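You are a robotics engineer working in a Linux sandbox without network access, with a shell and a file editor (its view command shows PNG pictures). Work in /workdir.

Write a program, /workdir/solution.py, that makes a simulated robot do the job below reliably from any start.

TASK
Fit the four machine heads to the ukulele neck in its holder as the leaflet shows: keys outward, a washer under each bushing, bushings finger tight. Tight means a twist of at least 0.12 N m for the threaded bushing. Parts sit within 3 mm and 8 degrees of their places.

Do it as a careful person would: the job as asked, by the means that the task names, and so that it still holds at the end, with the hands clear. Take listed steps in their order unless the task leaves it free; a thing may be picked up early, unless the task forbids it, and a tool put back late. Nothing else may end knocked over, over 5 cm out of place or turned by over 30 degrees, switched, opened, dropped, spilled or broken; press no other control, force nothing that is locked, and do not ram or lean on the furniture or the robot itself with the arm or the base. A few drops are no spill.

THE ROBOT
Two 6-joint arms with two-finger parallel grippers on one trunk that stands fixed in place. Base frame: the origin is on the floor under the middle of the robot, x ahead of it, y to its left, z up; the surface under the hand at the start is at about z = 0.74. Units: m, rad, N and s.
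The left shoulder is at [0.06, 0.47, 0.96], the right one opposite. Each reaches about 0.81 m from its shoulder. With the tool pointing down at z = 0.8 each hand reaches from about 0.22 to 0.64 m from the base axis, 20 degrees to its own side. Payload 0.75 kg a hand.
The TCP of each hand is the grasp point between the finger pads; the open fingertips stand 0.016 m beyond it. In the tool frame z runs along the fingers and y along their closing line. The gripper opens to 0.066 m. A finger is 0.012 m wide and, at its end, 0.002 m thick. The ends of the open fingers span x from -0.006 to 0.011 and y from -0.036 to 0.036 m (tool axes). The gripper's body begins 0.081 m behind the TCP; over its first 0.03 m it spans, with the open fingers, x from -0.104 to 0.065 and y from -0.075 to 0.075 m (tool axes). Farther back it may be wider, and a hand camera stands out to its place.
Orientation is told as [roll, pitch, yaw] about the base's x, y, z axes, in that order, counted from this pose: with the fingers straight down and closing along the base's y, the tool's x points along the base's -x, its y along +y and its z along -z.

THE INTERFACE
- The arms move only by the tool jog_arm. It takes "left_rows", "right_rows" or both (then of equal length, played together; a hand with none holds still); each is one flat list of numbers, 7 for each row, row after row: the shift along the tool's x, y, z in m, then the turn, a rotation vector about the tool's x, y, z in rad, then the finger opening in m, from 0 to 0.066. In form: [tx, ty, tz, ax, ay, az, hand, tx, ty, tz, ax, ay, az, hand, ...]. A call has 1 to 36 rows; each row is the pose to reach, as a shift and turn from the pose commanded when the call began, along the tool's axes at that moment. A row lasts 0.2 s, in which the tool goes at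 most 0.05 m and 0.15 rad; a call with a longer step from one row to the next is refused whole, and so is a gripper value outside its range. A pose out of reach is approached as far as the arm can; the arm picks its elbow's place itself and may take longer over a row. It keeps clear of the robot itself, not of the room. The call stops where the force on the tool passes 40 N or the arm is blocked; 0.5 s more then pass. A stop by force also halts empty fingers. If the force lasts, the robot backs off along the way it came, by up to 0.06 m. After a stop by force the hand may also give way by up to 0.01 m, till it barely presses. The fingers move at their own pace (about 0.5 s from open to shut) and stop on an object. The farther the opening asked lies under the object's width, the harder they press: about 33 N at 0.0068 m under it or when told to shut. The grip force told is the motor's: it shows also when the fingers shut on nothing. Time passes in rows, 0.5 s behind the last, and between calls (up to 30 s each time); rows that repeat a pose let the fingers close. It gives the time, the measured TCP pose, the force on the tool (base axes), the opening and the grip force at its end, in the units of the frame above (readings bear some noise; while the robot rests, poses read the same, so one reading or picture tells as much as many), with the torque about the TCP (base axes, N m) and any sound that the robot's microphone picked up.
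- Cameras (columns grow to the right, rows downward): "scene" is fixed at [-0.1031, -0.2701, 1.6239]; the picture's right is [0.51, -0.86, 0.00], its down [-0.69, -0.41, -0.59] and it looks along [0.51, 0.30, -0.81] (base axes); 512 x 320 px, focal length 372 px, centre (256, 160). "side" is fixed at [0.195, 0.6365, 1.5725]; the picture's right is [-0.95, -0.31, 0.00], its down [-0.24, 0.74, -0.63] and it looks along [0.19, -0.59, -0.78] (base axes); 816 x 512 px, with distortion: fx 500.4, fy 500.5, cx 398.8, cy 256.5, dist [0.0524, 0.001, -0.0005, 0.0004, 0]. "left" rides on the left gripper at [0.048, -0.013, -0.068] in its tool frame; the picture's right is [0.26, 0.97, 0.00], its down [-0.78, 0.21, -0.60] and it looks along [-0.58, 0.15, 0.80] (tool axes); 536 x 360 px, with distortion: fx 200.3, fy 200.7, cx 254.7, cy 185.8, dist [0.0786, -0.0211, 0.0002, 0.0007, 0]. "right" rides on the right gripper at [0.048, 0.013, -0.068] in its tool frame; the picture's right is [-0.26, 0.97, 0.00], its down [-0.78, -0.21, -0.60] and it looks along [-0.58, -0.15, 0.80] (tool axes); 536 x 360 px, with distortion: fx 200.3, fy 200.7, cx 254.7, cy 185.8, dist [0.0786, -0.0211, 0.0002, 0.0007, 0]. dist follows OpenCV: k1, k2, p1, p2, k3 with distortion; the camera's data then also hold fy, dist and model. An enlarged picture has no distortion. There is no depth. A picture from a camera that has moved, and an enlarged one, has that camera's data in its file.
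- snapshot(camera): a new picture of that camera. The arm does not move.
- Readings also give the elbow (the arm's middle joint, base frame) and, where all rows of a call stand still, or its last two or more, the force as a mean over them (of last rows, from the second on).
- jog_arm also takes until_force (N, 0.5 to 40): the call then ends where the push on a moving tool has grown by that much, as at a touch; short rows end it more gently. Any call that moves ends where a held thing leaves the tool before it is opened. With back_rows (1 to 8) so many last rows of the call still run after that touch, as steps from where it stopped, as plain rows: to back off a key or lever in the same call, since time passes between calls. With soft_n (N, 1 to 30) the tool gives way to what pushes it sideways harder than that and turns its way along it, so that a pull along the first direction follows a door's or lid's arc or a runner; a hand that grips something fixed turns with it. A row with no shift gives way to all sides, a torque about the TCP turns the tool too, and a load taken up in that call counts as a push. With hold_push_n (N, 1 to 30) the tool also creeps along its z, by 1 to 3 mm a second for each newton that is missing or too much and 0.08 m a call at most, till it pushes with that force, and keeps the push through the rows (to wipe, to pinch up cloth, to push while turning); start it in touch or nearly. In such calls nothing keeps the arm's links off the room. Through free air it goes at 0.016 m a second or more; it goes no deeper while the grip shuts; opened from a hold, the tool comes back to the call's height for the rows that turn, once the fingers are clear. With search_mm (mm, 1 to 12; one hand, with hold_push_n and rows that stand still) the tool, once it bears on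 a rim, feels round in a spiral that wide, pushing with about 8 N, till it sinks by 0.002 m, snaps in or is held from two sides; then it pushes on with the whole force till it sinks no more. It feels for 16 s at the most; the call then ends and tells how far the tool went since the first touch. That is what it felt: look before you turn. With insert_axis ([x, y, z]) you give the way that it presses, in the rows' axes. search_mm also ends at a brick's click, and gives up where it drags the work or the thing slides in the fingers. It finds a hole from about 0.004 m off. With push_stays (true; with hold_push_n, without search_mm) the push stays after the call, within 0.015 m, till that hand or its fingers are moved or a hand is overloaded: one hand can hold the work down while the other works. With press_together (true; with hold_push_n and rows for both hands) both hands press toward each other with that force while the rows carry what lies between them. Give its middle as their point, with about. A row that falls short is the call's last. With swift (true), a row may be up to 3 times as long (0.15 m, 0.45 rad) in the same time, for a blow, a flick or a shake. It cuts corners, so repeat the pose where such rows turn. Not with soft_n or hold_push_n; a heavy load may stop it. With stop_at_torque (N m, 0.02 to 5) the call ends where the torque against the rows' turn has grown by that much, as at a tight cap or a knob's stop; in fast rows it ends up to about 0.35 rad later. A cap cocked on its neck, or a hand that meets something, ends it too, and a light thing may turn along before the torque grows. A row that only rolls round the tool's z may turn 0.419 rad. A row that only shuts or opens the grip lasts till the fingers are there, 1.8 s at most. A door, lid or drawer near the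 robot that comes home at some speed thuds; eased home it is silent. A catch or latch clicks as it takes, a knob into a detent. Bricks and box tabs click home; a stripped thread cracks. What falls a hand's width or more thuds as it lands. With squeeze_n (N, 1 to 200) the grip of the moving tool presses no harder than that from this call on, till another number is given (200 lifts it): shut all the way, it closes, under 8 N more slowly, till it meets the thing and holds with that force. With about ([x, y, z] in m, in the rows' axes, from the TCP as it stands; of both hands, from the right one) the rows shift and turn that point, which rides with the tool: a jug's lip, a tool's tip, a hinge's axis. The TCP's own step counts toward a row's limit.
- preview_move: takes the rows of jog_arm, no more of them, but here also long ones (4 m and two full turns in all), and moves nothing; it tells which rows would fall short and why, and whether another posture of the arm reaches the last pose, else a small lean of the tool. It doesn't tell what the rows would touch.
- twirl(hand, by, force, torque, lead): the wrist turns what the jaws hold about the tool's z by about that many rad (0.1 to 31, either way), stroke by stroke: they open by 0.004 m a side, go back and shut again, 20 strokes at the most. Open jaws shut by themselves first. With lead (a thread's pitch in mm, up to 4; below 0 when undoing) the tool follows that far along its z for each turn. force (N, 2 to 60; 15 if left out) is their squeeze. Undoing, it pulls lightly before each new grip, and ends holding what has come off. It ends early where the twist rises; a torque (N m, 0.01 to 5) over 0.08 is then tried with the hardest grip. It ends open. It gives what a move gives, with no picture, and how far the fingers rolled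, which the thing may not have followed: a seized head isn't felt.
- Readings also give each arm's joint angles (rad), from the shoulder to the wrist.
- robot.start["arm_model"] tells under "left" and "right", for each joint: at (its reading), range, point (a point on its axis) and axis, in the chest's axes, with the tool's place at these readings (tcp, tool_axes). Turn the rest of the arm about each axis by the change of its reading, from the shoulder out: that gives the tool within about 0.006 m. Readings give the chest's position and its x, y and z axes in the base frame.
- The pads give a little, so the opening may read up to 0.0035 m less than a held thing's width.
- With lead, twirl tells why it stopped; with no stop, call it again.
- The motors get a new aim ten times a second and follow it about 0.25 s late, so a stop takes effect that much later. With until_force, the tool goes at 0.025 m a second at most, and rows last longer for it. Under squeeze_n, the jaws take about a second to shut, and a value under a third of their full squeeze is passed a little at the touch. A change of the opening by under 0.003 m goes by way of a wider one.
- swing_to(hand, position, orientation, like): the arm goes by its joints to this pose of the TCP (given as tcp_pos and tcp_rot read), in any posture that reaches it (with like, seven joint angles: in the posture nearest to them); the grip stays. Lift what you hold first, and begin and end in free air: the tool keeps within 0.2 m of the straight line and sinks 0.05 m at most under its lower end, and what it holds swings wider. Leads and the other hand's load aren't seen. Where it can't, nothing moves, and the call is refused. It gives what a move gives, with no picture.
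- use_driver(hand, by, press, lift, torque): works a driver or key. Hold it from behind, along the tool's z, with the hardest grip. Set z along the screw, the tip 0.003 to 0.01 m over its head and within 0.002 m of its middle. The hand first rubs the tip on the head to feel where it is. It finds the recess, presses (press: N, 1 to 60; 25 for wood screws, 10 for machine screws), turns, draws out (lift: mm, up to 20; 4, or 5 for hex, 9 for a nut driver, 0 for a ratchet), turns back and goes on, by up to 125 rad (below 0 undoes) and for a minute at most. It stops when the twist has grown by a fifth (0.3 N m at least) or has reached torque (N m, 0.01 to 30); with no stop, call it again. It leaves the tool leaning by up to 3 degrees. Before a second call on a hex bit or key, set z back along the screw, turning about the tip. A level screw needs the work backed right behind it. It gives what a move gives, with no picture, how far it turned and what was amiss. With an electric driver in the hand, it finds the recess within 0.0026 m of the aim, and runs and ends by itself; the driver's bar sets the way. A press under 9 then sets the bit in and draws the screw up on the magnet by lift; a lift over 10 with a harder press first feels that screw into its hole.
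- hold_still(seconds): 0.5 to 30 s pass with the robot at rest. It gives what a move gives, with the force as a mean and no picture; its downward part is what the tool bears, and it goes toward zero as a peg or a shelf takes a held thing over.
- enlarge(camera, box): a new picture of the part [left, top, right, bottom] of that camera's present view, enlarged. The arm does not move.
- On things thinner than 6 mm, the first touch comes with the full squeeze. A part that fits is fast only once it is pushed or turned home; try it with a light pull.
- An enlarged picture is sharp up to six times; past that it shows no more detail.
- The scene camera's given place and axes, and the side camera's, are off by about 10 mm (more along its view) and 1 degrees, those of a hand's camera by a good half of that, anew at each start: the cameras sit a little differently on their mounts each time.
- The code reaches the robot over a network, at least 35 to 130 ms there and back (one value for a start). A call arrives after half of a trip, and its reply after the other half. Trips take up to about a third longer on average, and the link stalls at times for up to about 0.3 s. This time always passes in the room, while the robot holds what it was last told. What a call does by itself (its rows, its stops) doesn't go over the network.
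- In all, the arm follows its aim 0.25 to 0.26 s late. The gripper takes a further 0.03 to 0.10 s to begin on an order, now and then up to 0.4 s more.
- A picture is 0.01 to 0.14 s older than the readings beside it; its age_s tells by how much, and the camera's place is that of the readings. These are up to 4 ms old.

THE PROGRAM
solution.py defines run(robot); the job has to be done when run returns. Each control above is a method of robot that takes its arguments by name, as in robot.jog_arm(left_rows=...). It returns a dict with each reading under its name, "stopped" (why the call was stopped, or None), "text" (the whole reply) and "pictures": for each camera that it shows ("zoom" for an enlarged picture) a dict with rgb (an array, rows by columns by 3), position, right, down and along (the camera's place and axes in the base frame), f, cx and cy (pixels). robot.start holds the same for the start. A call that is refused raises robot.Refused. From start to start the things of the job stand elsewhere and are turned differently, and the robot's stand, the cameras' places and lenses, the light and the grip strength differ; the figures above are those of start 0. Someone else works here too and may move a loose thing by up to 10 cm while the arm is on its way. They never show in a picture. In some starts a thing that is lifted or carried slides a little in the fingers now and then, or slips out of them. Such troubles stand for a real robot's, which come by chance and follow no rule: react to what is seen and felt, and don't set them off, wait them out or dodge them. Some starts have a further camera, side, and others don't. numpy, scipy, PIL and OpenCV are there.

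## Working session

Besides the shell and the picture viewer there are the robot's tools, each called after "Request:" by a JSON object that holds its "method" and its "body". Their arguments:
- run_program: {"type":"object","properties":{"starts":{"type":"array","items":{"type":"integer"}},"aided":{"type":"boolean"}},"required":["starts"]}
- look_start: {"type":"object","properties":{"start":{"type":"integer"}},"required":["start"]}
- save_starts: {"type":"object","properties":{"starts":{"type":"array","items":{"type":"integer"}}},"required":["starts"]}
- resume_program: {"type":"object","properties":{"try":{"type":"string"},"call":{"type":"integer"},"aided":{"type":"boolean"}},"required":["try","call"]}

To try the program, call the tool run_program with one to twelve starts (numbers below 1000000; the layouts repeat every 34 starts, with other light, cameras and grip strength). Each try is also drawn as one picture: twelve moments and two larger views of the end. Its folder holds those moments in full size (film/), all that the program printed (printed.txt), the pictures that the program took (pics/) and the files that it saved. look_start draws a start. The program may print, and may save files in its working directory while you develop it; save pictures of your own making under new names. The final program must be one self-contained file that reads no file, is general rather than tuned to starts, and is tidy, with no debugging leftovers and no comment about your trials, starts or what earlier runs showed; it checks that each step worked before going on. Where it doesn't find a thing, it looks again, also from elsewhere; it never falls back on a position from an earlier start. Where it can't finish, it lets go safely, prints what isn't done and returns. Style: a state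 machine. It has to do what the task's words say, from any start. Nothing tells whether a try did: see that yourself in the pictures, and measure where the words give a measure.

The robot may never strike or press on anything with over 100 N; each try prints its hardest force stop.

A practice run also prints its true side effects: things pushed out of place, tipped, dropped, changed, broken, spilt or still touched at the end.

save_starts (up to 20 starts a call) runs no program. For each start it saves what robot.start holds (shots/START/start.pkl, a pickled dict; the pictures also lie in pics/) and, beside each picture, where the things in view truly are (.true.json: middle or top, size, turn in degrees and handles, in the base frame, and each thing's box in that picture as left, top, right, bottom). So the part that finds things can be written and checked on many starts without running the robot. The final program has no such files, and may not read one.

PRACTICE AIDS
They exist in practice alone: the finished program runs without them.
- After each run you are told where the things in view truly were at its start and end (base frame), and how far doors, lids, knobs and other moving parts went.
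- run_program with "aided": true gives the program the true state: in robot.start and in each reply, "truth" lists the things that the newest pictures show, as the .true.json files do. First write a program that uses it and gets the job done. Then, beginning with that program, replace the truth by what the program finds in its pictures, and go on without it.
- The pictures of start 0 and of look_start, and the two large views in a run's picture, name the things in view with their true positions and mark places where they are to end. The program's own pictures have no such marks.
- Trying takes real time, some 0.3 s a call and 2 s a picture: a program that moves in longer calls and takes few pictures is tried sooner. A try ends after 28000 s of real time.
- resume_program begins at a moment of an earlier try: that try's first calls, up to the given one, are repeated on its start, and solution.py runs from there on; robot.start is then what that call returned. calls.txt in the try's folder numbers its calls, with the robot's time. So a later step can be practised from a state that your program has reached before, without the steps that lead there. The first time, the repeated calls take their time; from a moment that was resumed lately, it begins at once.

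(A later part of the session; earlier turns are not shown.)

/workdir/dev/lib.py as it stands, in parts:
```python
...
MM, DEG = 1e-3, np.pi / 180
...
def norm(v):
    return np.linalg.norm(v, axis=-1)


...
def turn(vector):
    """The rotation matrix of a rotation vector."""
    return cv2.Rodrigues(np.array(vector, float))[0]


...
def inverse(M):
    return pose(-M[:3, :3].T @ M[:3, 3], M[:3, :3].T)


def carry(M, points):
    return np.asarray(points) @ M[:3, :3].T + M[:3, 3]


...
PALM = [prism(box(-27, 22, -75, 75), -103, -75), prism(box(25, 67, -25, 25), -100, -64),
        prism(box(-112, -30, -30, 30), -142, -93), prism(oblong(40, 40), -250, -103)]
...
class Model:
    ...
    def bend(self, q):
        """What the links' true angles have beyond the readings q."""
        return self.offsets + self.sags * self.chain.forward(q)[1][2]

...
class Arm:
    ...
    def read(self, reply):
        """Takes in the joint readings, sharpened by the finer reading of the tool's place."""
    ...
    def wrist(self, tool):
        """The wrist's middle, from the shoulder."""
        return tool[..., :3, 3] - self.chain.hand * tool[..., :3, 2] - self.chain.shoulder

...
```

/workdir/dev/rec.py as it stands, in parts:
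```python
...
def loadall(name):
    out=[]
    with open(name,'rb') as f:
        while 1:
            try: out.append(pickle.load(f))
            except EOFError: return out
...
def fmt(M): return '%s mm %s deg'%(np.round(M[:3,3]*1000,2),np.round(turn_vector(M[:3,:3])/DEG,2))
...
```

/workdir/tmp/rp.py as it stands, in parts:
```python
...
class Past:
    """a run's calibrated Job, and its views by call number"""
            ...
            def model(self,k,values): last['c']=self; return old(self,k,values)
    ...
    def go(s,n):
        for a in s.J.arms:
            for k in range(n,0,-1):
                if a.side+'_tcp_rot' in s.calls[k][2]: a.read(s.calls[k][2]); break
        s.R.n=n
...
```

```bash
cd /workdir; cat src/p4*.py src/p1*.py src/p2_*.py
```

```text
# ---------------------------------------------------------------------------------------------
# Arms
# ---------------------------------------------------------------------------------------------

JOINTS = [0, 1, 3, 4, 5, 6]
DOWN = np.diag([-1.0, 1.0, -1.0])
WIDE = 0.066
REACH = 0.594
# How far friction makes each joint trail its command.
TRAIL = np.array([1.8, 14.0, 6.0, 2.5, 3.0, 3.0]) * 1e-3


class Setback(Exception):
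    """A step did not work out; the job goes on from what it then finds."""


def attitude(yaw, tilt=0.0):
    """The tool's axes with the closing line level and the fingers tilted away from the camera."""
    return turn(Z * yaw) @ turn(-Y * tilt) @ DOWN


class Chain:
    """The kinematics of one arm: its joints' axes and its tool's pose at the readings zero."""

    def __init__(self, zero, points, axes, tool):
        self.zero, self.points, self.axes, self.tool = zero, points, axes, tool
        self.skew = np.cross(np.eye(3), axes[:, None])
        self.shoulder, self.hand = points[1], norm(tool[:3, 3] - points[4])

    def forward(self, q):
        """The tool's pose, and its Jacobian in base axes."""
        angle = (q - self.zero)[:, None, None]
        links = np.tile(np.eye(4), (6, 1, 1))
        links[:, :3, :3] += np.sin(angle) * self.skew + (1 - np.cos(angle)) * self.skew @ self.skew
        links[:, :3, 3] = self.points - np.einsum("nij,nj->ni", links[:, :3, :3], self.points)
        for i in range(1, 6):
            links[i] = links[i - 1] @ links[i]
        M = links[5] @ self.tool
        axes = np.einsum("nij,nj->ni", links[:, :3, :3], self.axes)
        points = np.einsum("nij,nj->ni", links[:, :3, :3], self.points) + links[:, :3, 3]
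        return M, np.hstack([np.cross(axes, M[:3, 3] - points), axes]).T

    def error(self, q, goal):
        M, J = self.forward(q)
        return np.r_[goal[:3, 3] - M[:3, 3], turn_vector(goal[:3, :3] @ M[:3, :3].T)], J

    def solve(self, goal, q):
        for _ in range(20):
            error, J = self.error(q, goal)
            step = np.linalg.solve(J.T @ J + 1e-6 * np.eye(6), J.T @ error)
            q = q + step * min(1.0, 0.3 / (abs(step).max() + 1e-9))
            q[2] = max(q[2], 0.3)
            if abs(step).max() < 1e-4:
                break
        return q


class Model:
    """Where an arm's tool and camera truly are at given readings.

    The errors are six joint offsets, four sags under gravity, the camera's mount and each joint's seat.
    """

    SPREAD = np.r_[np.array([1, 1, 1, 3, 3, 3]) * DEG, [1 * DEG] * 4, [6 * MM] * 3, [0.6 * DEG] * 3,
                   [0.5 * MM] * 3, [0.5 * DEG] * 3, ([0.5 * MM] * 3 + [0.15 * DEG] * 3) * 5]

    def __init__(self, chain, mount, errors):
        self.offsets, self.sags, self.eye = errors[:6], np.r_[0, errors[6:10], 0], mount @ nudge(errors[10:16])
        M, points, axes = np.eye(4), [], []
        for point, axis, seat in zip(chain.points, chain.axes, errors[16:].reshape(6, 6)):
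            M = M @ pose(point) @ nudge(seat) @ pose(-point)
            points.append(carry(M, point))
            axes.append(M[:3, :3] @ axis)
        self.chain = Chain(chain.zero, np.array(points), np.array(axes), M @ chain.tool)

    def bend(self, q):
        """What the links' true angles have beyond the readings q."""
        return self.offsets + self.sags * self.chain.forward(q)[1][2]

    def forward(self, q):
        return self.chain.forward(q + self.bend(q))

    def solve(self, goal, near):
        bend = self.bend(near)
        links = self.chain.solve(goal, near + bend)
        return links - self.bend(links - bend)


class Arm:
    """One arm, driven in true poses: it makes up for its model's errors and its joints' friction."""

    def __init__(self, robot, side):
        start = robot.start
        self.robot, self.side, self.sign = robot, side, 1 if side == "left" else -1
        chest, told = pose(start["chest position"], np.array(start["chest axes"]).T), start["arm_model"][side]
        zero, points, axes = (np.array(told[name])[JOINTS] for name in ("at", "point", "axis"))
        self.chain = Chain(zero, carry(chest, points), unit(axes) @ chest[:3, :3].T,
                           chest @ squared(told["tcp"], told["tool_axes"]))
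        self.read(start)
        self.command, self.lead, self.opening = self.q.copy(), np.zeros(6), min(self.gap, WIDE)
        self.part = self.held = self.picked_at = None
        self.lens = start["pictures"][side]
        self.mount = inverse(self.chain.forward(self.q)[0]) @ camera_pose(self.lens)
        self.model = Model(self.chain, self.mount, 0 * Model.SPREAD)

    def read(self, reply):
        """Takes in the joint readings, sharpened by the finer reading of the tool's place."""
        roll, pitch, yaw = reply[self.side + "_tcp_rot"]
        R = turn(Z * yaw) @ turn(Y * pitch) @ turn(X * roll) @ DOWN
        self.q = np.array(reply[self.side + "_joint angles"])[JOINTS]
        self.gap = reply[self.side + "_finger_gap"]
        error, J = self.chain.error(self.q, pose(reply[self.side + "_tcp_pos"], R))
        weighted = J.T * np.array([100, 100, 100, 1, 1, 1])
        self.q = self.q + np.linalg.solve(weighted @ J + 0.2 * np.eye(6), weighted @ error)

    @property
    def tool(self):
        return self.model.forward(self.q)[0]

    @property
    def load(self):
        """The pose of the part that the hand holds."""
        return self.tool @ self.held

    @property
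    def eye(self):
        """The camera's pose in the tool frame."""
        return self.model.eye

    def wrist(self, tool):
        """The wrist's middle, from the shoulder."""
        return tool[..., :3, 3] - self.chain.hand * tool[..., :3, 2] - self.chain.shoulder

    def twist(self, tool):
        """The tool's yaw about its own axis, counted from the arm's bearing."""
        upright = swing(tool[:3, 2], -Z) @ tool[:3, :3]
        return wrap(heading(-upright[:, 0]) - heading(self.wrist(tool)))

    def reaches(self, tools, margin=0.0):
        """Which of these tool poses the arm takes well away from its limits."""
        wrist = self.wrist(tools)
        span = norm(wrist)
        out = unit(wrist * [1, 1, 0])
        slope = np.arcsin(wrist[..., 2] / span) - np.arccos(np.minimum(span / 0.606, 1))
        forearm = out * np.cos(slope)[..., None] + Z * np.sin(slope)[..., None]
        across = np.cross(Z, out)
        under = np.cross(across, forearm)
        fingers = tools[..., :3, 2]
        bent = (fingers * under).sum(-1)
        rolled = np.arctan2((fingers * across).sum(-1), bent)
        pitch_axis = unit(np.cross(forearm, fingers))
        return ((span < REACH - margin) & (span > 0.2) & (bent > 0.3 + 10 * margin) & (abs(rolled) < 1.1)
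                & ((fingers * forearm).sum(-1) > -0.45)
                & ((tools[..., :3, 1] * pitch_axis).sum(-1) > np.cos(2.8 - 20 * margin)))

    def call(self, control, **options):
        try:
            reply = getattr(self.robot, control)(**options)
        except self.robot.Refused as refusal:
            raise Setback(str(refusal)) from refusal
        self.read(reply)
        return reply

    def drive(self, joints, openings=None, learn=1.0, **options):
        """Runs through a list of joint readings.

        learn is the share of the final miss that later moves make up for; in touch it must be 0.
        """
        if openings is None:
            openings = [self.opening] * len(joints)
        before, aims = self.command - self.lead, []
        for q in joints:
            moves = abs(q - before) > 2e-4
            self.lead = np.where(moves, np.sign(q - before) * TRAIL, self.lead)
            before = np.where(moves, q, before)
            aims.append(before + self.lead)
        self.send(aims, openings, **options)
        self.command = self.command + learn * (self.q + self.lead - self.command)

    def send(self, aims, openings, **options):
        """Sends a list of joint commands as they are, but for splitting long steps and long lists."""
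        pending = list(zip(aims, openings))
        while pending:
            origin = self.chain.forward(self.command)[0]
            last, before, rows = self.command, origin, []
            while pending and len(rows) < 36 and norm(six(inverse(origin) @ before)[3:]) < 2.6:
                aim, opening = pending[0]
                M = self.chain.forward(aim)[0]
                step = six(inverse(before) @ M)
                if norm(step[:3]) > 0.048 or norm(step[3:]) > 0.142:
                    pending.insert(0, ((last + aim) / 2, opening))
                    continue
                rows.append([*six(inverse(origin) @ M), opening])
                last, before = pending.pop(0)[0], M
            reply = self.call("jog_arm", **{self.side + "_rows": np.ravel(rows).tolist()}, **options)
            self.command, self.opening = last, rows[-1][6]
            short = re.findall(r"short by ([\d.]+) m", reply["text"])
            if reply["stopped"] or max(map(float, short), default=0) > 3 * MM:
                self.command, self.lead = self.q.copy(), np.zeros(6)
                raise Setback(reply["stopped"] or f"the {self.side} arm fell short")

    def line(self, a, b, pace):
        """Poses from a to b, with the wrist in reach and the last joint away from its ends."""
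        twists = self.twist(a), self.twist(b)
        spin = twists[1] + heading(self.wrist(b)) - twists[0] - heading(self.wrist(a))
        swung = norm(b[:3, 2] - a[:3, 2])
        steps = int(np.ceil(max(norm(b[:3, 3] - a[:3, 3]) / pace, np.hypot(spin, swung) / 0.115, 1)))
        upright = swing(a[:3, 2], -Z) @ a[:3, :3]
        for t in np.arange(1, steps) / steps:
            R = swing(-Z, unit(a[:3, 2] * (1 - t) + b[:3, 2] * t)) @ turn(Z * spin * t) @ upright
            yield self.within_reach(pose(a[:3, 3] * (1 - t) + b[:3, 3] * t, R))
        yield b

    def within_reach(self, tool):
        wrist = self.wrist(tool)
        return shifted(tool, -unit(wrist * [1, 1, 0]) * max(0.0, norm(wrist) - 0.6))

    def path(self, goals, pace):
        joints, here = [self.q], self.tool
        for goal in goals:
            for M in self.line(here, goal, pace):
                joints.append(self.model.solve(M, joints[-1]))
                if norm(six(inverse(M) @ self.model.forward(joints[-1])[0])) > 0.01:
                    raise Setback(f"the way is out of the {self.side} arm's reach")
            here = goal
        return joints[1:]

    def move(self, *goals, pace=0.04, opening=None, **options):
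        joints = self.path(goals, pace)
        joints.append(joints[-1])
        self.drive(joints, [self.opening if opening is None else opening] * len(joints), **options)

    def levers(self, point):
        """The Jacobian of a point of the tool frame."""
        tool, J = self.model.forward(self.q)
        J[:3] += np.cross(J[3:].T, tool[:3, :3] @ point).T
        return J

    def wrist_step(self, J, shift):
        """The joint changes by which the wrist, which has the least friction, makes a level shift."""
        return np.r_[0, 0, 0, np.linalg.solve(J[[0, 1, 5], 3:], np.r_[shift[:2], 0])]

    def sink(self, point, depth):
        """Lowers a point of the tool frame, mainly by the shoulder; what it meets, it presses lightly."""
        J, joints = self.levers(point), [1, 3, 4, 5]
        step = np.zeros(6)
        step[joints] = np.linalg.solve(J[[0, 1, 2, 5]][:, joints], [0, 0, -depth, 0])
        shares = [*np.linspace(0, 1, int(depth / (2.5 * MM)) + 2)[1:], 1, 1]
        self.drive([self.command - self.lead + step * share for share in shares], learn=0)

    def hover(self, target, point, within, height=1.5 * MM, tries=14):
        """Corrects the hand at rest until a point of the tool frame is at the target; tells if it is."""
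        made_up = np.zeros(3)
        for attempt in range(tries + 1):
            miss = target - carry(self.tool, point)
            log('  hover', miss * -1000)  #dev
            there = norm(miss[:2]) < within * (1 + attempt / tries) and abs(miss[2]) < height
            if there or attempt == tries:
                return there
            made_up += miss
            if norm(made_up) > 0.02 + norm(miss):
                raise Setback(f"something holds the {self.side} hand back")
            if norm(miss[:2]) > 3 * MM:
                self.move(shifted(self.tool, miss))
                continue
            J = self.levers(point)
            step = self.wrist_step(J, miss * (0.8 if norm(miss[:2]) > 1.5 * MM else 0.5))
            aims = []
            if abs(miss[2]) > 0.8 * height:
                rise = np.eye(6)[1] * 0.8 * miss[2] / J[2, 1]
                step += rise - self.wrist_step(J, J @ rise)
                aims = [self.command - self.lead + step + np.eye(6)[1] * np.sign(step[1]) * TRAIL] * 3
            aims.append(self.command - self.lead + step)
            self.lead = np.zeros(6)
            self.send(aims, [self.opening] * len(aims))

    def grip(self, opening, **options):
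        """Sets the fingers and waits for them."""
        self.send([self.command] * 2, [opening] * 2, **options)

    def lift(self, by, pace=0.01):
        self.move(self.within_reach(shifted(self.tool, Z * by)), pace=pace)

    def pixel(self, points):
        """Where points of the base frame lie in the camera's plain picture."""
        P = carry(inverse(self.tool @ self.eye), points)
        ray = P[..., :2] / np.maximum(P[..., 2:], 0.01)
        stretch = 1 + self.lens.get("dist", [0])[0] * np.minimum((ray ** 2).sum(-1, keepdims=True), 1)
        return self.lens["f"] * ray * stretch + [self.lens["cx"], self.lens["cy"]]

    def look(self, points=None):
        """A picture, enlarged round these points if there are any."""
        size = np.array(self.lens["rgb"].shape[1::-1], float)
        low, high = np.zeros(2), size
        if points is not None:
            pixels = np.clip(self.pixel(points), 0, size)
            half = size / 2 * np.clip((np.ptp(pixels, axis=0) / size).max(), 1 / 6, 1)
            middle = np.clip((pixels.min(0) + pixels.max(0)) / 2, half, size - half)
            low, high = middle - half, middle + half
        reply = self.robot.enlarge(camera=self.side, box=[int(round(v)) for v in (*low, *high)])
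        fingers = hand_solids(self.gap + 2.5 * MM * (self.part is not None))
        return View(reply["pictures"]["zoom"], self.tool @ self.eye, [(fingers, self.tool)])
"""Fits four machine heads, the neck, four washers and four bushings together in the holder."""
import collections
import enum
import functools
import itertools
import re

import cv2
import numpy as np

# ---------------------------------------------------------------------------------------------
# Geometry. A pose is a 4 x 4 matrix; lengths are in metres and angles in radians.
# ---------------------------------------------------------------------------------------------

MM, DEG = 1e-3, np.pi / 180
X, Y, Z = np.eye(3)


def unit(v):
    v = np.asarray(v, float)
    return v / (np.linalg.norm(v, axis=-1, keepdims=True) + 1e-12)


def norm(v):
    return np.linalg.norm(v, axis=-1)


def wrap(angle, period=2 * np.pi):
    return (angle + period / 2) % period - period / 2


def turn(vector):
    """The rotation matrix of a rotation vector."""
    return cv2.Rodrigues(np.array(vector, float))[0]


def turn_vector(R):
    """The rotation vector of a rotation matrix."""
    w = np.array([R[2, 1] - R[1, 2], R[0, 2] - R[2, 0], R[1, 0] - R[0, 1]]) / 2
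    sine, cosine = np.sqrt(w @ w), (np.trace(R) - 1) / 2
    if cosine < -0.99:
        return cv2.Rodrigues(np.ascontiguousarray(R))[0].ravel()
    return w * (np.arctan2(sine, cosine) / sine if sine > 1e-9 else 1.0)


def swing(a, b):
    """The shortest rotation that takes direction a to direction b."""
    axis = np.cross(a, b)
    return turn(unit(axis) * np.arctan2(norm(axis), np.dot(a, b)))


def pose(p=(0, 0, 0), R=np.eye(3)):
    M = np.eye(4)
    M[:3, :3], M[:3, 3] = R, p
    return M


def squared(p, axes):
    """The pose with three axes that were told with few digits."""
    u, _, v = np.linalg.svd(np.transpose(axes))
    return pose(p, u @ v)


def level(p, yaw):
    return pose(p, turn(Z * yaw))


def inverse(M):
    return pose(-M[:3, :3].T @ M[:3, 3], M[:3, :3].T)


def carry(M, points):
    return np.asarray(points) @ M[:3, :3].T + M[:3, 3]


def nudge(x):
    """The pose of six numbers: a shift and a rotation vector."""
    return pose(x[:3], turn(x[3:]))


def six(M):
    return np.concatenate([M[:3, 3], turn_vector(M[:3, :3])])


def shifted(M, by):
    M = M.copy()
    M[..., :3, 3] += by
    return M


def turned(M, R, about):
    return pose(about + R @ (M[:3, 3] - about), R @ M[:3, :3])


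def heading(v):
    return np.arctan2(v[1], v[0])


def lean(M):
    """The angle between a pose's z axis and the vertical."""
    return np.arccos(np.clip(M[2, 2], -1, 1))


# ---------------------------------------------------------------------------------------------
# Shapes: sets of edges that can be looked for in a picture. Outlines are given in millimetres.
# ---------------------------------------------------------------------------------------------


def ring(radius, middle=(0, 0), corners=24):
    angles = np.arange(corners) * 2 * np.pi / corners
    return np.c_[np.cos(angles), np.sin(angles)] * radius * (1 + (4 / corners ** 2) * (corners > 6)) + middle


def box(x0, x1, y0, y1):
    return np.array([(x0, y0), (x1, y0), (x1, y1), (x0, y1)], float)


def oblong(a, b, middle=(0, 0), radius=0.0):
    corners = box(radius - a, a - radius, radius - b, b - radius) + middle
    if not radius:
        return corners
    return np.vstack([corner + radius * np.c_[np.cos(t), np.sin(t)] for k, corner in enumerate(corners)
                      for t in [(np.linspace(0, 1, 5) + k + 2) * np.pi / 2]])


def mirrored(half):
    """The outline of a thing that is the same on both sides of its x axis."""
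    half = np.array(half, float)
    return np.vstack([half * [1, -1], half[::-1][half[::-1, 1] > 0]])


def at(outline, z):
    return np.c_[outline, np.broadcast_to(z, len(outline))] * MM


def drawn(points, closed=True):
    """Edges that are seen from anywhere above: start, end, both faces' normals and smoothness."""
    edges = np.c_[points, np.roll(points, -1, 0), np.tile([0, 0, 1, 0, 0, 1, 0], (len(points), 1))]
    return edges if closed else edges[:-1]


class Solid:
    """A convex body between two outlines, with holes through it and the rims that show."""

    def __init__(self, lower, upper, holes=(), rims=("lower", "upper")):
        self.lower, self.upper, self.holes, self.rims = lower, upper, holes, rims
        self.corners = np.vstack([lower, upper])
        self.sides = unit(np.cross(np.roll(lower, -1, 0) - lower, upper - lower) * 1e6)
        spokes = upper - upper.mean(0)
        self.top = unit(np.cross(spokes, np.roll(spokes, -1, 0)).sum(0) * 1e6)
        self.normals = np.vstack([self.sides, self.top, -self.top])
        self.offsets = (self.normals @ self.corners.T).max(1)

    def edges(self, hollow=False):
        sides, one = -self.sides if hollow else self.sides, np.ones((len(self.lower), 1))
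        edges = [np.c_[rim, np.roll(rim, -1, 0), sides, one * face, 0 * one]
                 for name, rim, face in (("lower", self.lower, -self.top), ("upper", self.upper, self.top))
                 if name in self.rims]
        if not hollow:
            before = np.roll(sides, 1, 0)
            edges.append(np.c_[self.lower, self.upper, sides, before, (sides * before).sum(1) > 0.85])
        return np.vstack(edges + [hole.edges(True) for hole in self.holes])

    def span(self, points, eye):
        along = (eye - points) @ self.normals.T
        share = (self.offsets - points @ self.normals.T) / np.where(abs(along) < 1e-12, 1e-12, along)
        return np.where(along < 0, share, -9).max(1), np.where(along >= 0, share, 9).min(1)

    def hides(self, points, eye):
        enter, leave = self.span(points, eye)
        enter = np.maximum(enter, 0)
        hidden = (enter + 1e-3 < leave) & (enter < 1)
        for hole in self.holes:
            first, last = hole.span(points, eye)
            hidden &= (first > enter + 1e-3) | (last < leave - 1e-3)
        return hidden


def hidden_by(solids, points, eye):
    hidden = np.zeros(len(points), bool)
    for solid in solids:
        hidden |= solid.hides(points, eye)
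    return hidden


def prism(outline, z0, z1, holes=(), rims=("lower", "upper"), top=None):
    return Solid(at(outline, z0), at(outline if top is None else top, z1), holes, rims)


class Shape:
    """Points along the edges of some solids, and along further lines, some millimetres apart."""

    def __init__(self, solids, lines=(), step=1.5):
        self.solids, self.step, self.cache = solids, step * MM, {}
        edges = np.vstack([solid.edges() for solid in solids] + list(lines))
        runs = edges[:, 3:6] - edges[:, :3]
        counts = np.maximum(1, np.round(norm(runs) / self.step)).astype(int)
        index = np.repeat(np.arange(len(edges)), counts)
        share = np.concatenate([(np.arange(n) + 0.5) / n for n in counts])
        self.points = edges[index, :3] + runs[index] * share[:, None]
        self.tangents, self.lengths = unit(runs[index]), (norm(runs) / counts)[index]
        self.faces, self.smooth = edges[index, 6:12].reshape(-1, 2, 3), edges[index, 12] > 0
        self.corners = np.vstack([edges[:, :3], edges[:, 3:6]])
        self.middle = (self.corners.min(0) + self.corners.max(0)) / 2
        self.size = norm(self.corners - self.middle).max()

    def seen(self, eye):
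        """The indices of the points that show from a place in the shape's frame."""
        facing = np.einsum("nij,nj->ni", self.faces, eye - self.points) > 0
        index = np.flatnonzero(np.where(self.smooth, facing.sum(1) == 1, facing.any(1)))
        lifted = self.points[index] + 0.15 * MM * unit(self.faces[index].sum(1))
        return index[~hidden_by(self.solids, lifted, eye)]

    def sketch(self, eye, count=110):
        """Some of the seen points, spread evenly over the picture; near places share one answer."""
        key = tuple(np.round(unit(eye - self.middle) * 8))
        if key not in self.cache:
            index = self.seen(self.middle + unit(key) * norm(eye - self.middle))
            flat = (self.points[index] @ swing(Z, unit(key)))[:, :2]
            index = index[np.sort(np.unique(np.round(flat / self.step), axis=0, return_index=True)[1])]
            self.cache[key] = index[np.linspace(0, len(index) - 1, min(count, len(index))).astype(int)]
        return self.cache[key]
```

```bash
cd /workdir; cat tmp/L.sh; cat tmp/rp.py; cat dev/rec.py; cat tmp/ed.py; ls runs/034_start85 | head -20; grep -n "stopped" runs/034_start85/log.txt | cut -c1-400 | head -4
```

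```text
#!/bin/bash
# L.sh run lo hi [exclude-regex] [include-regex]
grep -v -E "${4:-hover|stroke|STATE| q 0|base merit|held to|release}" /workdir/runs/$1/log.txt | grep -E "${5:-.}" | awk -F'[][]' -v a=$2 -v b=$3 '$2>=a && $2<=b' | sed -E 's/np.float(64|32)//g; s/ +/ /g; s/merit //; s/machine //; s/\[ /[/g; s/ \]/]/g' | cut -c1-${W:-170}
"""exec this after setting RUN; gives replay(end) -> Job"""
import os,sys
os.environ["OMP_NUM_THREADS"]=os.environ["OPENBLAS_NUM_THREADS"]="1"
exec(compile(open('/workdir/dev/lib.py').read(),'/workdir/dev/lib.py','exec')); exec(open('/workdir/dev/rec.py').read())
import glob
def rundir(r): return glob.glob('/workdir/runs/'+r)[0]
os.makedirs('/workdir/tmp/rp',exist_ok=True); os.chdir('/workdir/tmp/rp')
class Past:
    """a run's calibrated Job, and its views by call number"""
    def __init__(s,run):
        global _log
        s.R=Replay(rundir(run)); s.J=Job(s.R); s.calls=[None]+[c for c in s.R.L[1:] if c[2] is not None]
        f=rundir(run)+'/cal.pkl'
        if os.path.exists(f):
            models,s.J.holder,s.J.leaflet=pickle.load(open(f,'rb'))
            for a,m in zip(s.J.arms,models): a.model=Model(a.chain,a.mount,m)
        else:
            keep=_log; _log=open('/dev/null','w'); old=Calibration.model; last={}
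            def model(self,k,values): last['c']=self; return old(self,k,values)
            Calibration.model=model; s.J.calibrate(); Calibration.model=old; _log=keep; c=last['c']
            pickle.dump(([c.values[o] for o in c.own],s.J.holder,s.J.leaflet),open(f,'wb'))
    def go(s,n):
        for a in s.J.arms:
            for k in range(n,0,-1):
                if a.side+'_tcp_rot' in s.calls[k][2]: a.read(s.calls[k][2]); break
        s.R.n=n
    def view(s,n):
        while s.calls[n][0]!='enlarge': n-=1
        s.go(n); _,kw,r=s.calls[n]; a=s.arm=s.J.arms[kw['camera']=='right']
        return View(unpack(r)['pictures']['zoom'],a.tool@a.eye,[(hand_solids(a.gap),a.tool)])
import pickle, time, traceback, sys
np.set_printoptions(suppress=True,linewidth=200,precision=2)
cv2.setNumThreads(1)
_log=None; _rec=None
def log(*a):
    print(f'[{_rec.n if _rec else 0}]',*a,file=_log or sys.stdout,flush=True)
def keep(name,data):
    with open(name+'.pkl','ab') as f: pickle.dump(data,f)
def loadall(name):
    out=[]
    with open(name,'rb') as f:
        while 1:
            try: out.append(pickle.load(f))
            except EOFError: return out
def _pack(r):
    r=dict(r); r['pictures']={k:{**p,'rgb':cv2.imencode('.png',np.ascontiguousarray(p['rgb']),[16,1])[1]} for k,p in r.get('pictures',{}).items()}; return r
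def unpack(r):
    r=dict(r); r['pictures']={k:{**p,'rgb':cv2.imdecode(p['rgb'],1)} for k,p in r.get('pictures',{}).items()}; return r
class Recorder:
    def __init__(s,robot):
        s.robot=robot; s.start=robot.start; s.Refused=robot.Refused; s.n=0; s.time=0; s.last=robot.start; keep('rec',('start',{},_pack(robot.start)))
    def __getattr__(s,name):
        def call(**kw):
            try: r=getattr(s.robot,name)(**kw)
            except s.Refused as e:
                log('REFUSED',name,e); keep('rec',(name,kw,None)); raise
            s.n+=1; keep('rec',(name,kw,_pack(r))); s.last=r; s.time=r.get('time',s.time)
            for w in re.findall(r'[^.\n]*(?:thud|crack|click|heard|sound)[^.\n]*',r.get('text','')): log('SOUND',w)
            if r.get('stopped'): log('stopped:',r['stopped'])
            return r
        return call
class Replay:
    class Refused(Exception): pass
    class End(BaseException): pass
    def __init__(s,path,end=10**9):
        global _rec
        s.L=loadall(path+'/rec.pkl'); s.start=unpack(s.L[0][2]); s.n=0; s.k=0; s.time=0; s.end=end; _rec=s
    def __getattr__(s,name):
        def call(**kw):
            s.k+=1
            if s.k>=len(s.L) or s.n>=s.end: raise s.End()
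            n,k,r=s.L[s.k]
            if n!=name: print('diverged',n,name); raise s.End()
            if r is None: raise s.Refused()
            s.n+=1; s.last=r; return unpack(r)
        return call
def recorded(f):
    def go(robot):
        global _log,_rec
        _log=open('log.txt','w'); _rec=Recorder(robot); t=time.time()
        try: f(_rec)
        except Exception as e: print('EXC',repr(e)); traceback.print_exc(file=_log)
        log('end; real',round(time.time()-t),'cpu',round(time.process_time()))
    return go
def fmt(M): return '%s mm %s deg'%(np.round(M[:3,3]*1000,2),np.round(turn_vector(M[:3,:3])/DEG,2))
def snap(name,v,*pairs):
    im=v.rgb[...,::-1].copy()
    for (shape,M),col in zip(pairs,itertools.cycle(((0,255,0),(0,0,255),(255,200,0),(255,0,255)))):
        P=carry(M,shape.points[shape.seen(carry(inverse(M),v.camera[:3,3]))]); P=P[v.shows(P)]
        for u in v.pixels(P): cv2.circle(im,(int(u[0]*16),int(u[1]*16)),10,col,-1,cv2.LINE_AA,4)
    cv2.imwrite('v%03d_%s.jpg'%(_rec.n,name),im)
def shot(arm,tag,pts=None,**more):
    v=arm.look(pts); keep('views',dict(tag=tag,side=arm.side,pic=dict(rgb=cv2.imencode('.png',v.rgb)[1],f=v.f,cx=v.centre[0]+.5,cy=v.centre[1]+.5),camera=v.camera,tool=arm.tool,gap=arm.gap,q=arm.q,n=_rec.n,**more)); return v
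def sub(f,a,b):
    import glob
    f=glob.glob('/workdir/src/'+f+'*')[0] if not f.endswith('.py') else '/workdir/src/'+f
    s=open(f).read(); assert s.count(a)==1,(f,a,s.count(a)); open(f,'w').write(s.replace(a,b))
calls.txt
film
film.png
log.txt
pics
printed.txt
rec.pkl
solution.py
v040_examine.jpg
v041_examine.jpg
v056_examine.jpg
v060_examine.jpg
v063_tile.jpg
v064_examine.jpg
v065_examine.jpg
v067_tile.jpg
v068_examine.jpg
v069_examine.jpg
v070_examine.jpg
v071_examine.jpg
102:[132] stopped: stopped in row 24 (left hand): the force on the tool passed its limit at 40 N (the readings are from after the stop); the commanded pose is now the measured one
103:[132] SETBACK stopped in row 24 (left hand): the force on the tool passed its limit at 40 N (the readings are from after the stop); the commanded pose is now the measured one
109:[137] stopped: stopped in row 4 (left hand): the force on the tool passed its limit at 40 N (the readings are from after the stop); the commanded pose is now the measured one
110:[137] SETBACK stopped in row 4 (left hand): the force on the tool passed its limit at 40 N (the readings are from after the stop); the commanded pose is now the measured one
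```

```bash
cd /workdir; cat > tmp/b1.py <<'E'
exec(open('/workdir/tmp/rp.py').read())
for run in ('034_start85','034_start80'):
    P=Past(run); J=P.J
    print(run,'leaflet',fmt(J.leaflet))
    for n,c in enumerate(P.calls):
        if c and c[2].get('stopped'):
            P.go(n); a=J.arms[0]; r=c[2]
            T=a.tool; Li=inverse(J.leaflet)
            # distance of the hand's solids from the leaflet's plane
            nrm=turn(X*60*DEG)@Z
            out=[]
            for s in PALM:
                p=carry(Li@T,s.corners); d=p@nrm; k=d.argmin(); out.append((round(d[k]*1000),(p[k]*1000).round().tolist()))
            print(n,r['stopped'][:20],'tcp',(T[:3,3]*1000).round(),'tilt %.0f'%(np.arccos(-T[2,2])/DEG),'F',r['left_force'],'q',a.q.round(2), 'span %.3f'%norm(a.wrist(T)),out)
E
python3 tmp/b1.py; cat runs/034_start85/printed.txt | tail -30 | cut -c1-300
```

```text
034_start85 leaflet [655.4  159.98 741.07] mm [  0.     0.   -86.67] deg
132 stopped in row 24 (l tcp [611.  33. 815.] tilt 37 F [0.5, 0.3, 0.8] q [ 0.78  1.18  0.54 -0.4   0.81  0.7 ] span 0.595 [(120, [46.0, -52.0, 150.0]), (142, [82.0, -100.0, 110.0]), (118, [106.0, -11.0, 216.0]), (149, [77.0, -68.0, 180.0])]
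137 stopped in row 4 (le tcp [615.  27. 813.] tilt 39 F [4.5, -4.9, -0.9] q [ 0.79  1.18  0.56 -0.43  0.75  0.74] span 0.595 [(116, [49.0, -50.0, 146.0]), (137, [87.0, -97.0, 105.0]), (117, [107.0, -12.0, 215.0]), (147, [79.0, -68.0, 176.0])]
146 stopped in row 4 (le tcp [612.  31. 768.] tilt 36 F [11.1, -10.1, -2.1] q [ 0.7   1.19  0.67  0.03  0.59 -0.01] span 0.588 [(64, [55.0, -15.0, 102.0]), (97, [68.0, -76.0, 63.0]), (86, [127.0, -3.0, 168.0]), (104, [76.0, -43.0, 133.0])]
151 stopped in row 8 (le tcp [615.  29. 789.] tilt 37 F [-0.6, -0.2, 0.7] q [ 0.73  1.19  0.61 -0.18  0.66  0.31] span 0.592 [(84, [53.0, -26.0, 123.0]), (114, [76.0, -83.0, 84.0]), (96, [121.0, -2.0, 189.0]), (120, [78.0, -50.0, 154.0])]
156 stopped in row 6 (le tcp [616.  28. 795.] tilt 37 F [-6.9, 6.5, 1.6] q [ 0.73  1.18  0.59 -0.17  0.68  0.3 ] span 0.593 [(87, [53.0, -25.0, 130.0]), (116, [76.0, -82.0, 90.0]), (98, [122.0, -1.0, 195.0]), (123, [79.0, -49.0, 160.0])]
162 stopped in row 3 (le tcp [614.  31. 778.] tilt 37 F [7.4, -7.5, -0.9] q [ 0.73  1.19  0.64 -0.2   0.63  0.33] span 0.590 [(81, [51.0, -28.0, 114.0]), (110, [74.0, -84.0, 74.0]), (93, [120.0, -4.0, 179.0]), (117, [77.0, -52.0, 144.0])]
167 stopped in row 8 (le tcp [616.  29. 784.] tilt 37 F [1.5, -2.1, -0.2] q [ 0.72  1.19  0.62 -0.1   0.63  0.17] span 0.591 [(76, [55.0, -19.0, 119.0]), (107, [73.0, -78.0, 79.0]), (94, [126.0, -2.0, 184.0]), (114, [79.0, -46.0, 149.0])]
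034_start80 leaflet [641.93 263.58 739.72] mm [  0.     0.   -80.47] deg
517 stopped in row 5 (le tcp [638.   1. 815.] tilt 52 F [5.5, -4.1, 0.1] q [ 0.7   1.17  0.68 -0.18  0.33  0.25] span 0.588 [(97, [173.0, -29.0, 143.0]), (117, [195.0, -80.0, 95.0]), (137, [232.0, -31.0, 221.0]), (140, [190.0, -63.0, 170.0])]
Pick: stopped in row 24 (left hand): the force on the tool passed its limit at 40 N (the readings are from after the stop); the commanded pose is now the measured one.
Pick: stopped in row 4 (left hand): the force on the tool passed its limit at 40 N (the readings are from after the stop); the commanded pose is now the measured one.
Pick: stopped in row 4 (left hand): the force on the tool passed its limit at 40 N (the readings are from after the stop); the commanded pose is now the measured one.
Pick: stopped in row 8 (left hand): the force on the tool passed its limit at 40 N (the readings are from after the stop); the commanded pose is now the measured one.
Pick: stopped in row 6 (left hand): the force on the tool passed its limit at 40 N (the readings are from after the stop); the commanded pose is now the measured one.
Pick: stopped in row 3 (left hand): the force on the tool passed its limit at 40 N (the readings are from after the stop); the commanded pose is now the measured one.
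Pick: stopped in row 8 (left hand): the force on the tool passed its limit at 40 N (the readings are from after the stop); the commanded pose is now the measured one.
Pick: something holds the left hand back.
Not done - machine head: 4 not fitted; neck: 1 not fitted; washer: 4 not fitted; bushing: 4 not fitted.
```

```bash
cd /workdir; cat > tmp/b2.py <<'E'
exec(open('/workdir/tmp/rp.py').read())
for d in sorted(glob.glob('/workdir/runs/034_*')):
    L=loadall(d+'/rec.pkl')
    if d.endswith('69'): print(L[0][2]['arm_model']['left']['range'], L[0][2]['arm_model']['left']['point'])
    for side in ('left','right'):
        Q=[(c[2][side+'_joint angles'][1],n,c[2][side+'_joint angles'],c[2][side+'_elbow'],c[2][side+'_force']) for n,c in enumerate(L) if c[2] and side+'_joint angles' in c[2]]
        print(d[-7:],side,max(Q))
E
python3 tmp/b2.py
```

```text
[[-3.05433, 3.05433], [-1.81514, 1.22173], [0.0, 0.0], [0.03491, 3.10669], [-3.05433, 3.05433], [-1.8326, 2.19911], [-3.05433, 3.05433]] [[0.06, 0.47, -0.0481], [0.06, 0.47, 0.0], [0.06, 0.47, 0.0], [0.134, 0.3376, 0.2656], [0.2306, 0.1645, 0.2922], [0.2789, 0.078, 0.3055], [0.2781, 0.0793, 0.2008]]
start69 left (1.21, 426, [1.098, 1.21, 0.0, 0.703, -1.03, 1.45, 2.049], [0.197, 0.2011, 1.011], [2.7, -6.3, -1.5])
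start69 right (1.157, 266, [1.223, 1.157, 0.0, 0.648, 0.222, 0.881, -0.55], [0.1621, -0.189, 1.0259], [-2.3, -2.4, 1.2])
start70 left (0.852, 10, [0.883, 0.852, 0.0, 0.925, -0.127, 1.169, -2.356], [0.2283, 0.2649, 1.113], [-10.4, 12.9, 0.8])
start70 right (0.998, 26, [0.796, 0.998, 0.0, 0.618, 0.187, 1.316, 2.393], [0.259, -0.2671, 1.073], [-14.7, -14.1, -0.2])
start71 left (1.126, 317, [1.141, 1.126, 0.0, 0.703, 0.206, 1.323, -1.513], [0.1839, 0.2011, 1.036], [2.7, -5.5, -2.6])
start71 right (1.112, 245, [0.503, 1.112, 0.0, 0.733, 0.576, 1.07, -1.292], [0.319, -0.3279, 1.0387], [14.5, 7.5, -2.8])
start72 left (1.054, 19, [1.236, 1.054, 0.0, 0.716, -0.815, 1.55, 1.873], [0.1549, 0.1959, 1.0571], [-4.7, 17.8, 0.7])
start72 right (1.154, 401, [0.82, 1.154, 0.0, 0.642, -0.374, 1.63, 2.098], [0.263, -0.2518, 1.0273], [-5.6, -5.2, 2.6])
start73 left (1.002, 704, [1.023, 1.002, 0.0, 0.887, -0.942, 0.979, -1.651], [0.2081, 0.2271, 1.071], [1.3, -2.8, 3.4])
start73 right (1.08, 710, [0.063, 1.08, 0.0, 0.737, 0.382, 1.222, -1.723], [0.3519, -0.4519, 1.0489], [3.9, -0.7, 2.8])
start76 left (1.168, 399, [1.286, 1.168, 0.0, 0.667, -0.396, 0.942, 0.927], [0.1441, 0.1829, 1.0229], [4.3, -19.4, 0.3])
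start76 right (1.051, 235, [0.597, 1.051, 0.0, 0.937, 0.166, 0.473, -0.227], [0.3, -0.307, 1.058], [7.4, 5.4, -2.9])
start78 left (1.021, 14, [0.693, 1.021, 0.0, 0.663, 0.258, 1.492, -1.604], [0.281, 0.287, 1.0661], [-18.0, 14.5, -1.2])
start78 right (1.145, 138, [0.499, 1.145, 0.0, 0.686, 0.494, 1.208, -1.464], [0.3221, -0.3281, 1.03], [-12.2, -6.9, -0.7])
start80 left (1.19, 523, [0.709, 1.19, 0.0, 0.766, -0.372, 0.25, 0.473], [0.288, 0.275, 1.016], [-12.0, 11.9, 13.3])
start80 right (1.056, 333, [0.906, 1.056, 0.0, 0.845, 0.136, 0.567, -0.209], [0.2389, -0.2409, 1.056], [-0.2, 0.2, 0.4])
start83 left (1.091, 730, [0.963, 1.091, 0.0, 0.803, -0.044, 0.958, 0.136], [0.228, 0.229, 1.0458], [3.2, -5.4, -2.0])
start83 right (1.169, 158, [0.487, 1.169, 0.0, 0.693, 0.658, 0.946, -1.293], [0.325, -0.3302, 1.0229], [1.9, 0.6, -1.2])
start84 left (1.026, 680, [0.927, 1.026, 0.0, 0.869, -0.565, 0.812, 0.948], [0.2331, 0.2399, 1.065], [-1.5, 2.2, -1.7])
start84 right (1.187, 1247, [0.319, 1.187, 0.0, 0.775, -0.122, 0.45, 0.119], [0.3449, -0.3759, 1.0169], [7.9, 2.7, 0.0])
start85 left (1.196, 175, [0.714, 1.196, 0.0, 0.665, -0.086, 0.604, 0.159], [0.288, 0.273, 1.015], [-14.6, 12.5, 6.5])
start85 right (1.014, 36, [0.415, 1.014, 0.0, 0.75, 0.74, 1.447, -1.639], [0.3222, -0.3552, 1.068], [-12.0, -5.8, 1.4])
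start87 left (1.227, 157, [0.658, 1.227, 0.0, 0.635, 0.003, 0.641, 0.066], [0.299, 0.2849, 1.0049], [-3.8, 3.3, 0.1])
start87 right (1.004, 186, [0.787, 1.004, 0.0, 0.956, 0.339, 0.504, -0.538], [0.2608, -0.268, 1.0711], [-4.9, -4.5, 4.3])
```

```bash
cd /workdir; cat > tmp/b3.py <<'E'
exec(open('/workdir/tmp/rp.py').read())
for run,ns,k in (('034_start85',(132,146,156,167,175),0),('034_start80',(517,523),0),('034_start87',(157,),0),('034_start69',(426,),0),('034_start84',(1247,),1)):
    P=Past(run); J=P.J
    for n in ns:
        P.go(n); a=J.arms[k]; w=a.wrist(a.tool); s=norm(w)
        print(run,n,'q',a.q[1].round(3),'link',(a.q+a.model.bend(a.q))[1].round(3),'slope',(np.arcsin(w[2]/s)+np.arccos(s/0.606)).round(3),'span',s.round(3),P.calls[n][2][a.side+'_force'])
E
python3 tmp/b3.py; W=200 tmp/L.sh 034_start85 125 180 "zzz" | head -70
```

```text
034_start85 132 q 1.179 link 1.203 slope 0.211 span 0.595 [0.5, 0.3, 0.8]
034_start85 146 q 1.195 link 1.219 slope 0.191 span 0.588 [11.1, -10.1, -2.1]
034_start85 156 q 1.185 link 1.208 slope 0.203 span 0.593 [-6.9, 6.5, 1.6]
034_start85 167 q 1.189 link 1.213 slope 0.198 span 0.591 [1.5, -2.1, -0.2]
034_start85 175 q 1.195 link 1.219 slope 0.191 span 0.588 [-14.6, 12.5, 6.5]
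034_start80 517 q 1.174 link 1.169 slope 0.207 span 0.588 [5.5, -4.1, 0.1]
034_start80 523 q 1.19 link 1.186 slope 0.19 span 0.581 [-12.0, 11.9, 13.3]
034_start87 157 q 1.227 link 1.221 slope 0.158 span 0.591 [-3.8, 3.3, 0.1]
034_start69 426 q 1.209 link 1.219 slope 0.171 span 0.586 [2.7, -6.3, -1.5]
034_start84 1247 q 1.186 link 1.184 slope 0.208 span 0.578 [7.9, 2.7, 0.0]
[125] tile [0.45 -0.2 0.74] right 428 7 20
[125] candidate head 0.52 lean 0
[126] examine head 0.66 len 407 lean 0 [450.42 -201.43 765.3] [0.65 -0.54 -0.11] mm [0. -0.01 0.47] deg 
[128] tile [0.69 -0.35 0.74] right 396 13 13
[128] candidate bushing 0.41 lean 90
[129] examine bushing 0.36 len 178 lean 90 [657.16 -299.84 748.89] [-0.08 0.03 0.53] mm [-0.03 -1.51 -0.] deg [(90, 0.36)]
[129] STOCK [('washer board', [361, -146, 748], 0, ''), ('neck', [309, 219, 754], 1, ''), ('head', [563, -87, 765], 0, ''), ('machine head', [469, -91, 766], 0, ''), ('washer', [335, -213, 758], 0, ''
[129] STATE CHOOSE time 297.1 cpu 115
[129] PLAN bushing left post None cost 2.8 from [613.16 30.51 747.21] lean 0 tilt 37 KEEN
[129] STATE PICK time 297.1 cpu 116
[132] stopped: stopped in row 24 (left hand): the force on the tool passed its limit at 40 N (the readings are from after the stop); the commanded pose is now the measured one
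[132] SETBACK stopped in row 24 (left hand): the force on the tool passed its limit at 40 N (the readings are from after the stop); the commanded pose is now the measured one
[132] STATE RECOVER time 311.3 cpu 116
[133] STATE CHOOSE time 313.2 cpu 116
[133] PLAN bushing left post None cost 2.9 from [613.16 30.51 747.21] lean 0 tilt 37 KEEN
[133] STATE PICK time 313.2 cpu 116
[136] examine bushing 0.91 len 149 lean 0 [613.16 30.51 747.21] [1.87 -0.94 0.5] mm [-0.1 -0.06 0.39] deg [(0, 0.9), (0, 0.91)]
[137] stopped: stopped in row 4 (left hand): the force on the tool passed its limit at 40 N (the readings are from after the stop); the commanded pose is now the measured one
[137] SETBACK stopped in row 4 (left hand): the force on the tool passed its limit at 40 N (the readings are from after the stop); the commanded pose is now the measured one
[137] STATE RECOVER time 317.9 cpu 117
[138] STATE CHOOSE time 319.9 cpu 117
[138] PLAN bushing left post None cost 2.5 from [615.06 31.36 747.71] lean 0 tilt 35 KEEN
[138] STATE PICK time 319.9 cpu 117
[141] examine bushing 0.84 len 162 lean 0 [615.06 31.36 747.71] [-0.9 0.4 -0.06] mm [0.06 0.07 -0.27] deg [(0, 0.83), (0, 0.84)]
[142] hover [3.02 -3.06 13.82]
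[143] hover [0.72 -0.03 -1.71]
[144] hover [0.32 0.89 -1.89]
[145] hover [1.24 0.87 1.52]
[146] stopped: stopped in row 4 (left hand): the force on the tool passed its limit at 40 N (the readings are from after the stop); the commanded pose is now the measured one
[146] SETBACK stopped in row 4 (left hand): the force on the tool passed its limit at 40 N (the readings are from after the stop); the commanded pose is now the measured one
[146] STATE RECOVER time 331.2 cpu 117
[147] STATE CHOOSE time 333.2 cpu 117
[147] PLAN bushing left post None cost 2.5 from [614.2 30.91 747.65] lean 0 tilt 35 KEEN
[147] STATE PICK time 333.2 cpu 117
[150] examine bushing 0.88 len 163 lean 0 [614.2 30.91 747.65] [0.48 -0.05 -0.] mm [-0.03 -0.02 0.01] deg [(0, 0.86), (0, 0.88)]
[151] stopped: stopped in row 8 (left hand): the force on the tool passed its limit at 40 N (the readings are from after the stop); the commanded pose is now the measured one
[151] SETBACK stopped in row 8 (left hand): the force on the tool passed its limit at 40 N (the readings are from after the stop); the commanded pose is now the measured one
[151] STATE RECOVER time 338.9 cpu 118
[152] STATE CHOOSE time 340.9 cpu 118
[152] PLAN bushing left post None cost 2.5 from [614.54 31.25 747.65] lean 0 tilt 35 KEEN
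[152] STATE PICK time 340.9 cpu 118
[155] examine bushing 0.85 len 165 lean 0 [614.54 31.25 747.65] [-0.19 0.05 -0.12] mm [0.01 0. 0.07] deg [(0, 0.84), (0, 0.85)]
[156] stopped: stopped in row 6 (left hand): the force on the tool passed its limit at 40 N (the readings are from after the stop); the commanded pose is now the measured one
[156] SETBACK stopped in row 6 (left hand): the force on the tool passed its limit at 40 N (the readings are from after the stop); the commanded pose is now the measured one
[156] STATE RECOVER time 346.2 cpu 118
[157] STATE CHOOSE time 348.2 cpu 118
[157] PLAN bushing left post None cost 2.5 from [614.37 31.14 747.53] lean 0 tilt 35 KEEN
[157] STATE PICK time 348.2 cpu 119
[160] examine bushing 0.87 len 163 lean 0 [614.37 31.14 747.53] [0.09 -0.07 0.21] mm [-0.03 -0.03 0.01] deg [(0, 0.87), (0, 0.87)]
[161] hover [0.97 -2.5 13.71]
[162] stopped: stopped in row 3 (left hand): the force on the tool passed its limit at 40 N (the readings are from after the stop); the commanded pose is now the measured one
[162] SETBACK stopped in row 3 (left hand): the force on the tool passed its limit at 40 N (the readings are from after the stop); the commanded pose is now the measured one
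[162] STATE RECOVER time 354.9 cpu 119
[163] STATE CHOOSE time 356.8 cpu 119
[163] PLAN bushing left post None cost 2.6 from [614.48 31.16 747.75] lean 0 tilt 35 KEEN
[163] STATE PICK time 356.8 cpu 119
[166] examine bushing 0.89 len 162 lean 0 [614.48 31.16 747.75] [-0.31 -0.15 -0.09] mm [0.01 0.04 -0.04] deg [(0, 0.87), (0, 0.89)]
[167] stopped: stopped in row 8 (left hand): the force on the tool passed its limit at 40 N (the readings are from after the stop); the commanded pose is now the measured one
[167] SETBACK stopped in row 8 (left hand): the force on the tool passed its limit at 40 N (the readings are from after the stop); the commanded pose is now the measured one
[167] STATE RECOVER time 362.4 cpu 120
[168] STATE CHOOSE time 364.4 cpu 120
[168] PLAN bushing left post None cost 2.7 from [614.4 30.83 747.65] lean 0 tilt 35 KEEN
[168] STATE PICK time 364.4 cpu 120
[171] examine bushing 0.90 len 164 lean 0 [614.4 30.83 747.65] [0.18 0.32 -0.04] mm [0.01 -0.01 -0.02] deg [(0, 0.9), (0, 0.9)]
[172] hover [1.13 -0.57 7.27]
[173] hover [2.4 -0.16 6.83]
[174] hover [1.56 -1.12 5.92]
[175] hover [0.07 0.26 3.16]
[175] SETBACK something holds the left hand back
[175] STATE GIVE_UP time 373.7 cpu 120
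```

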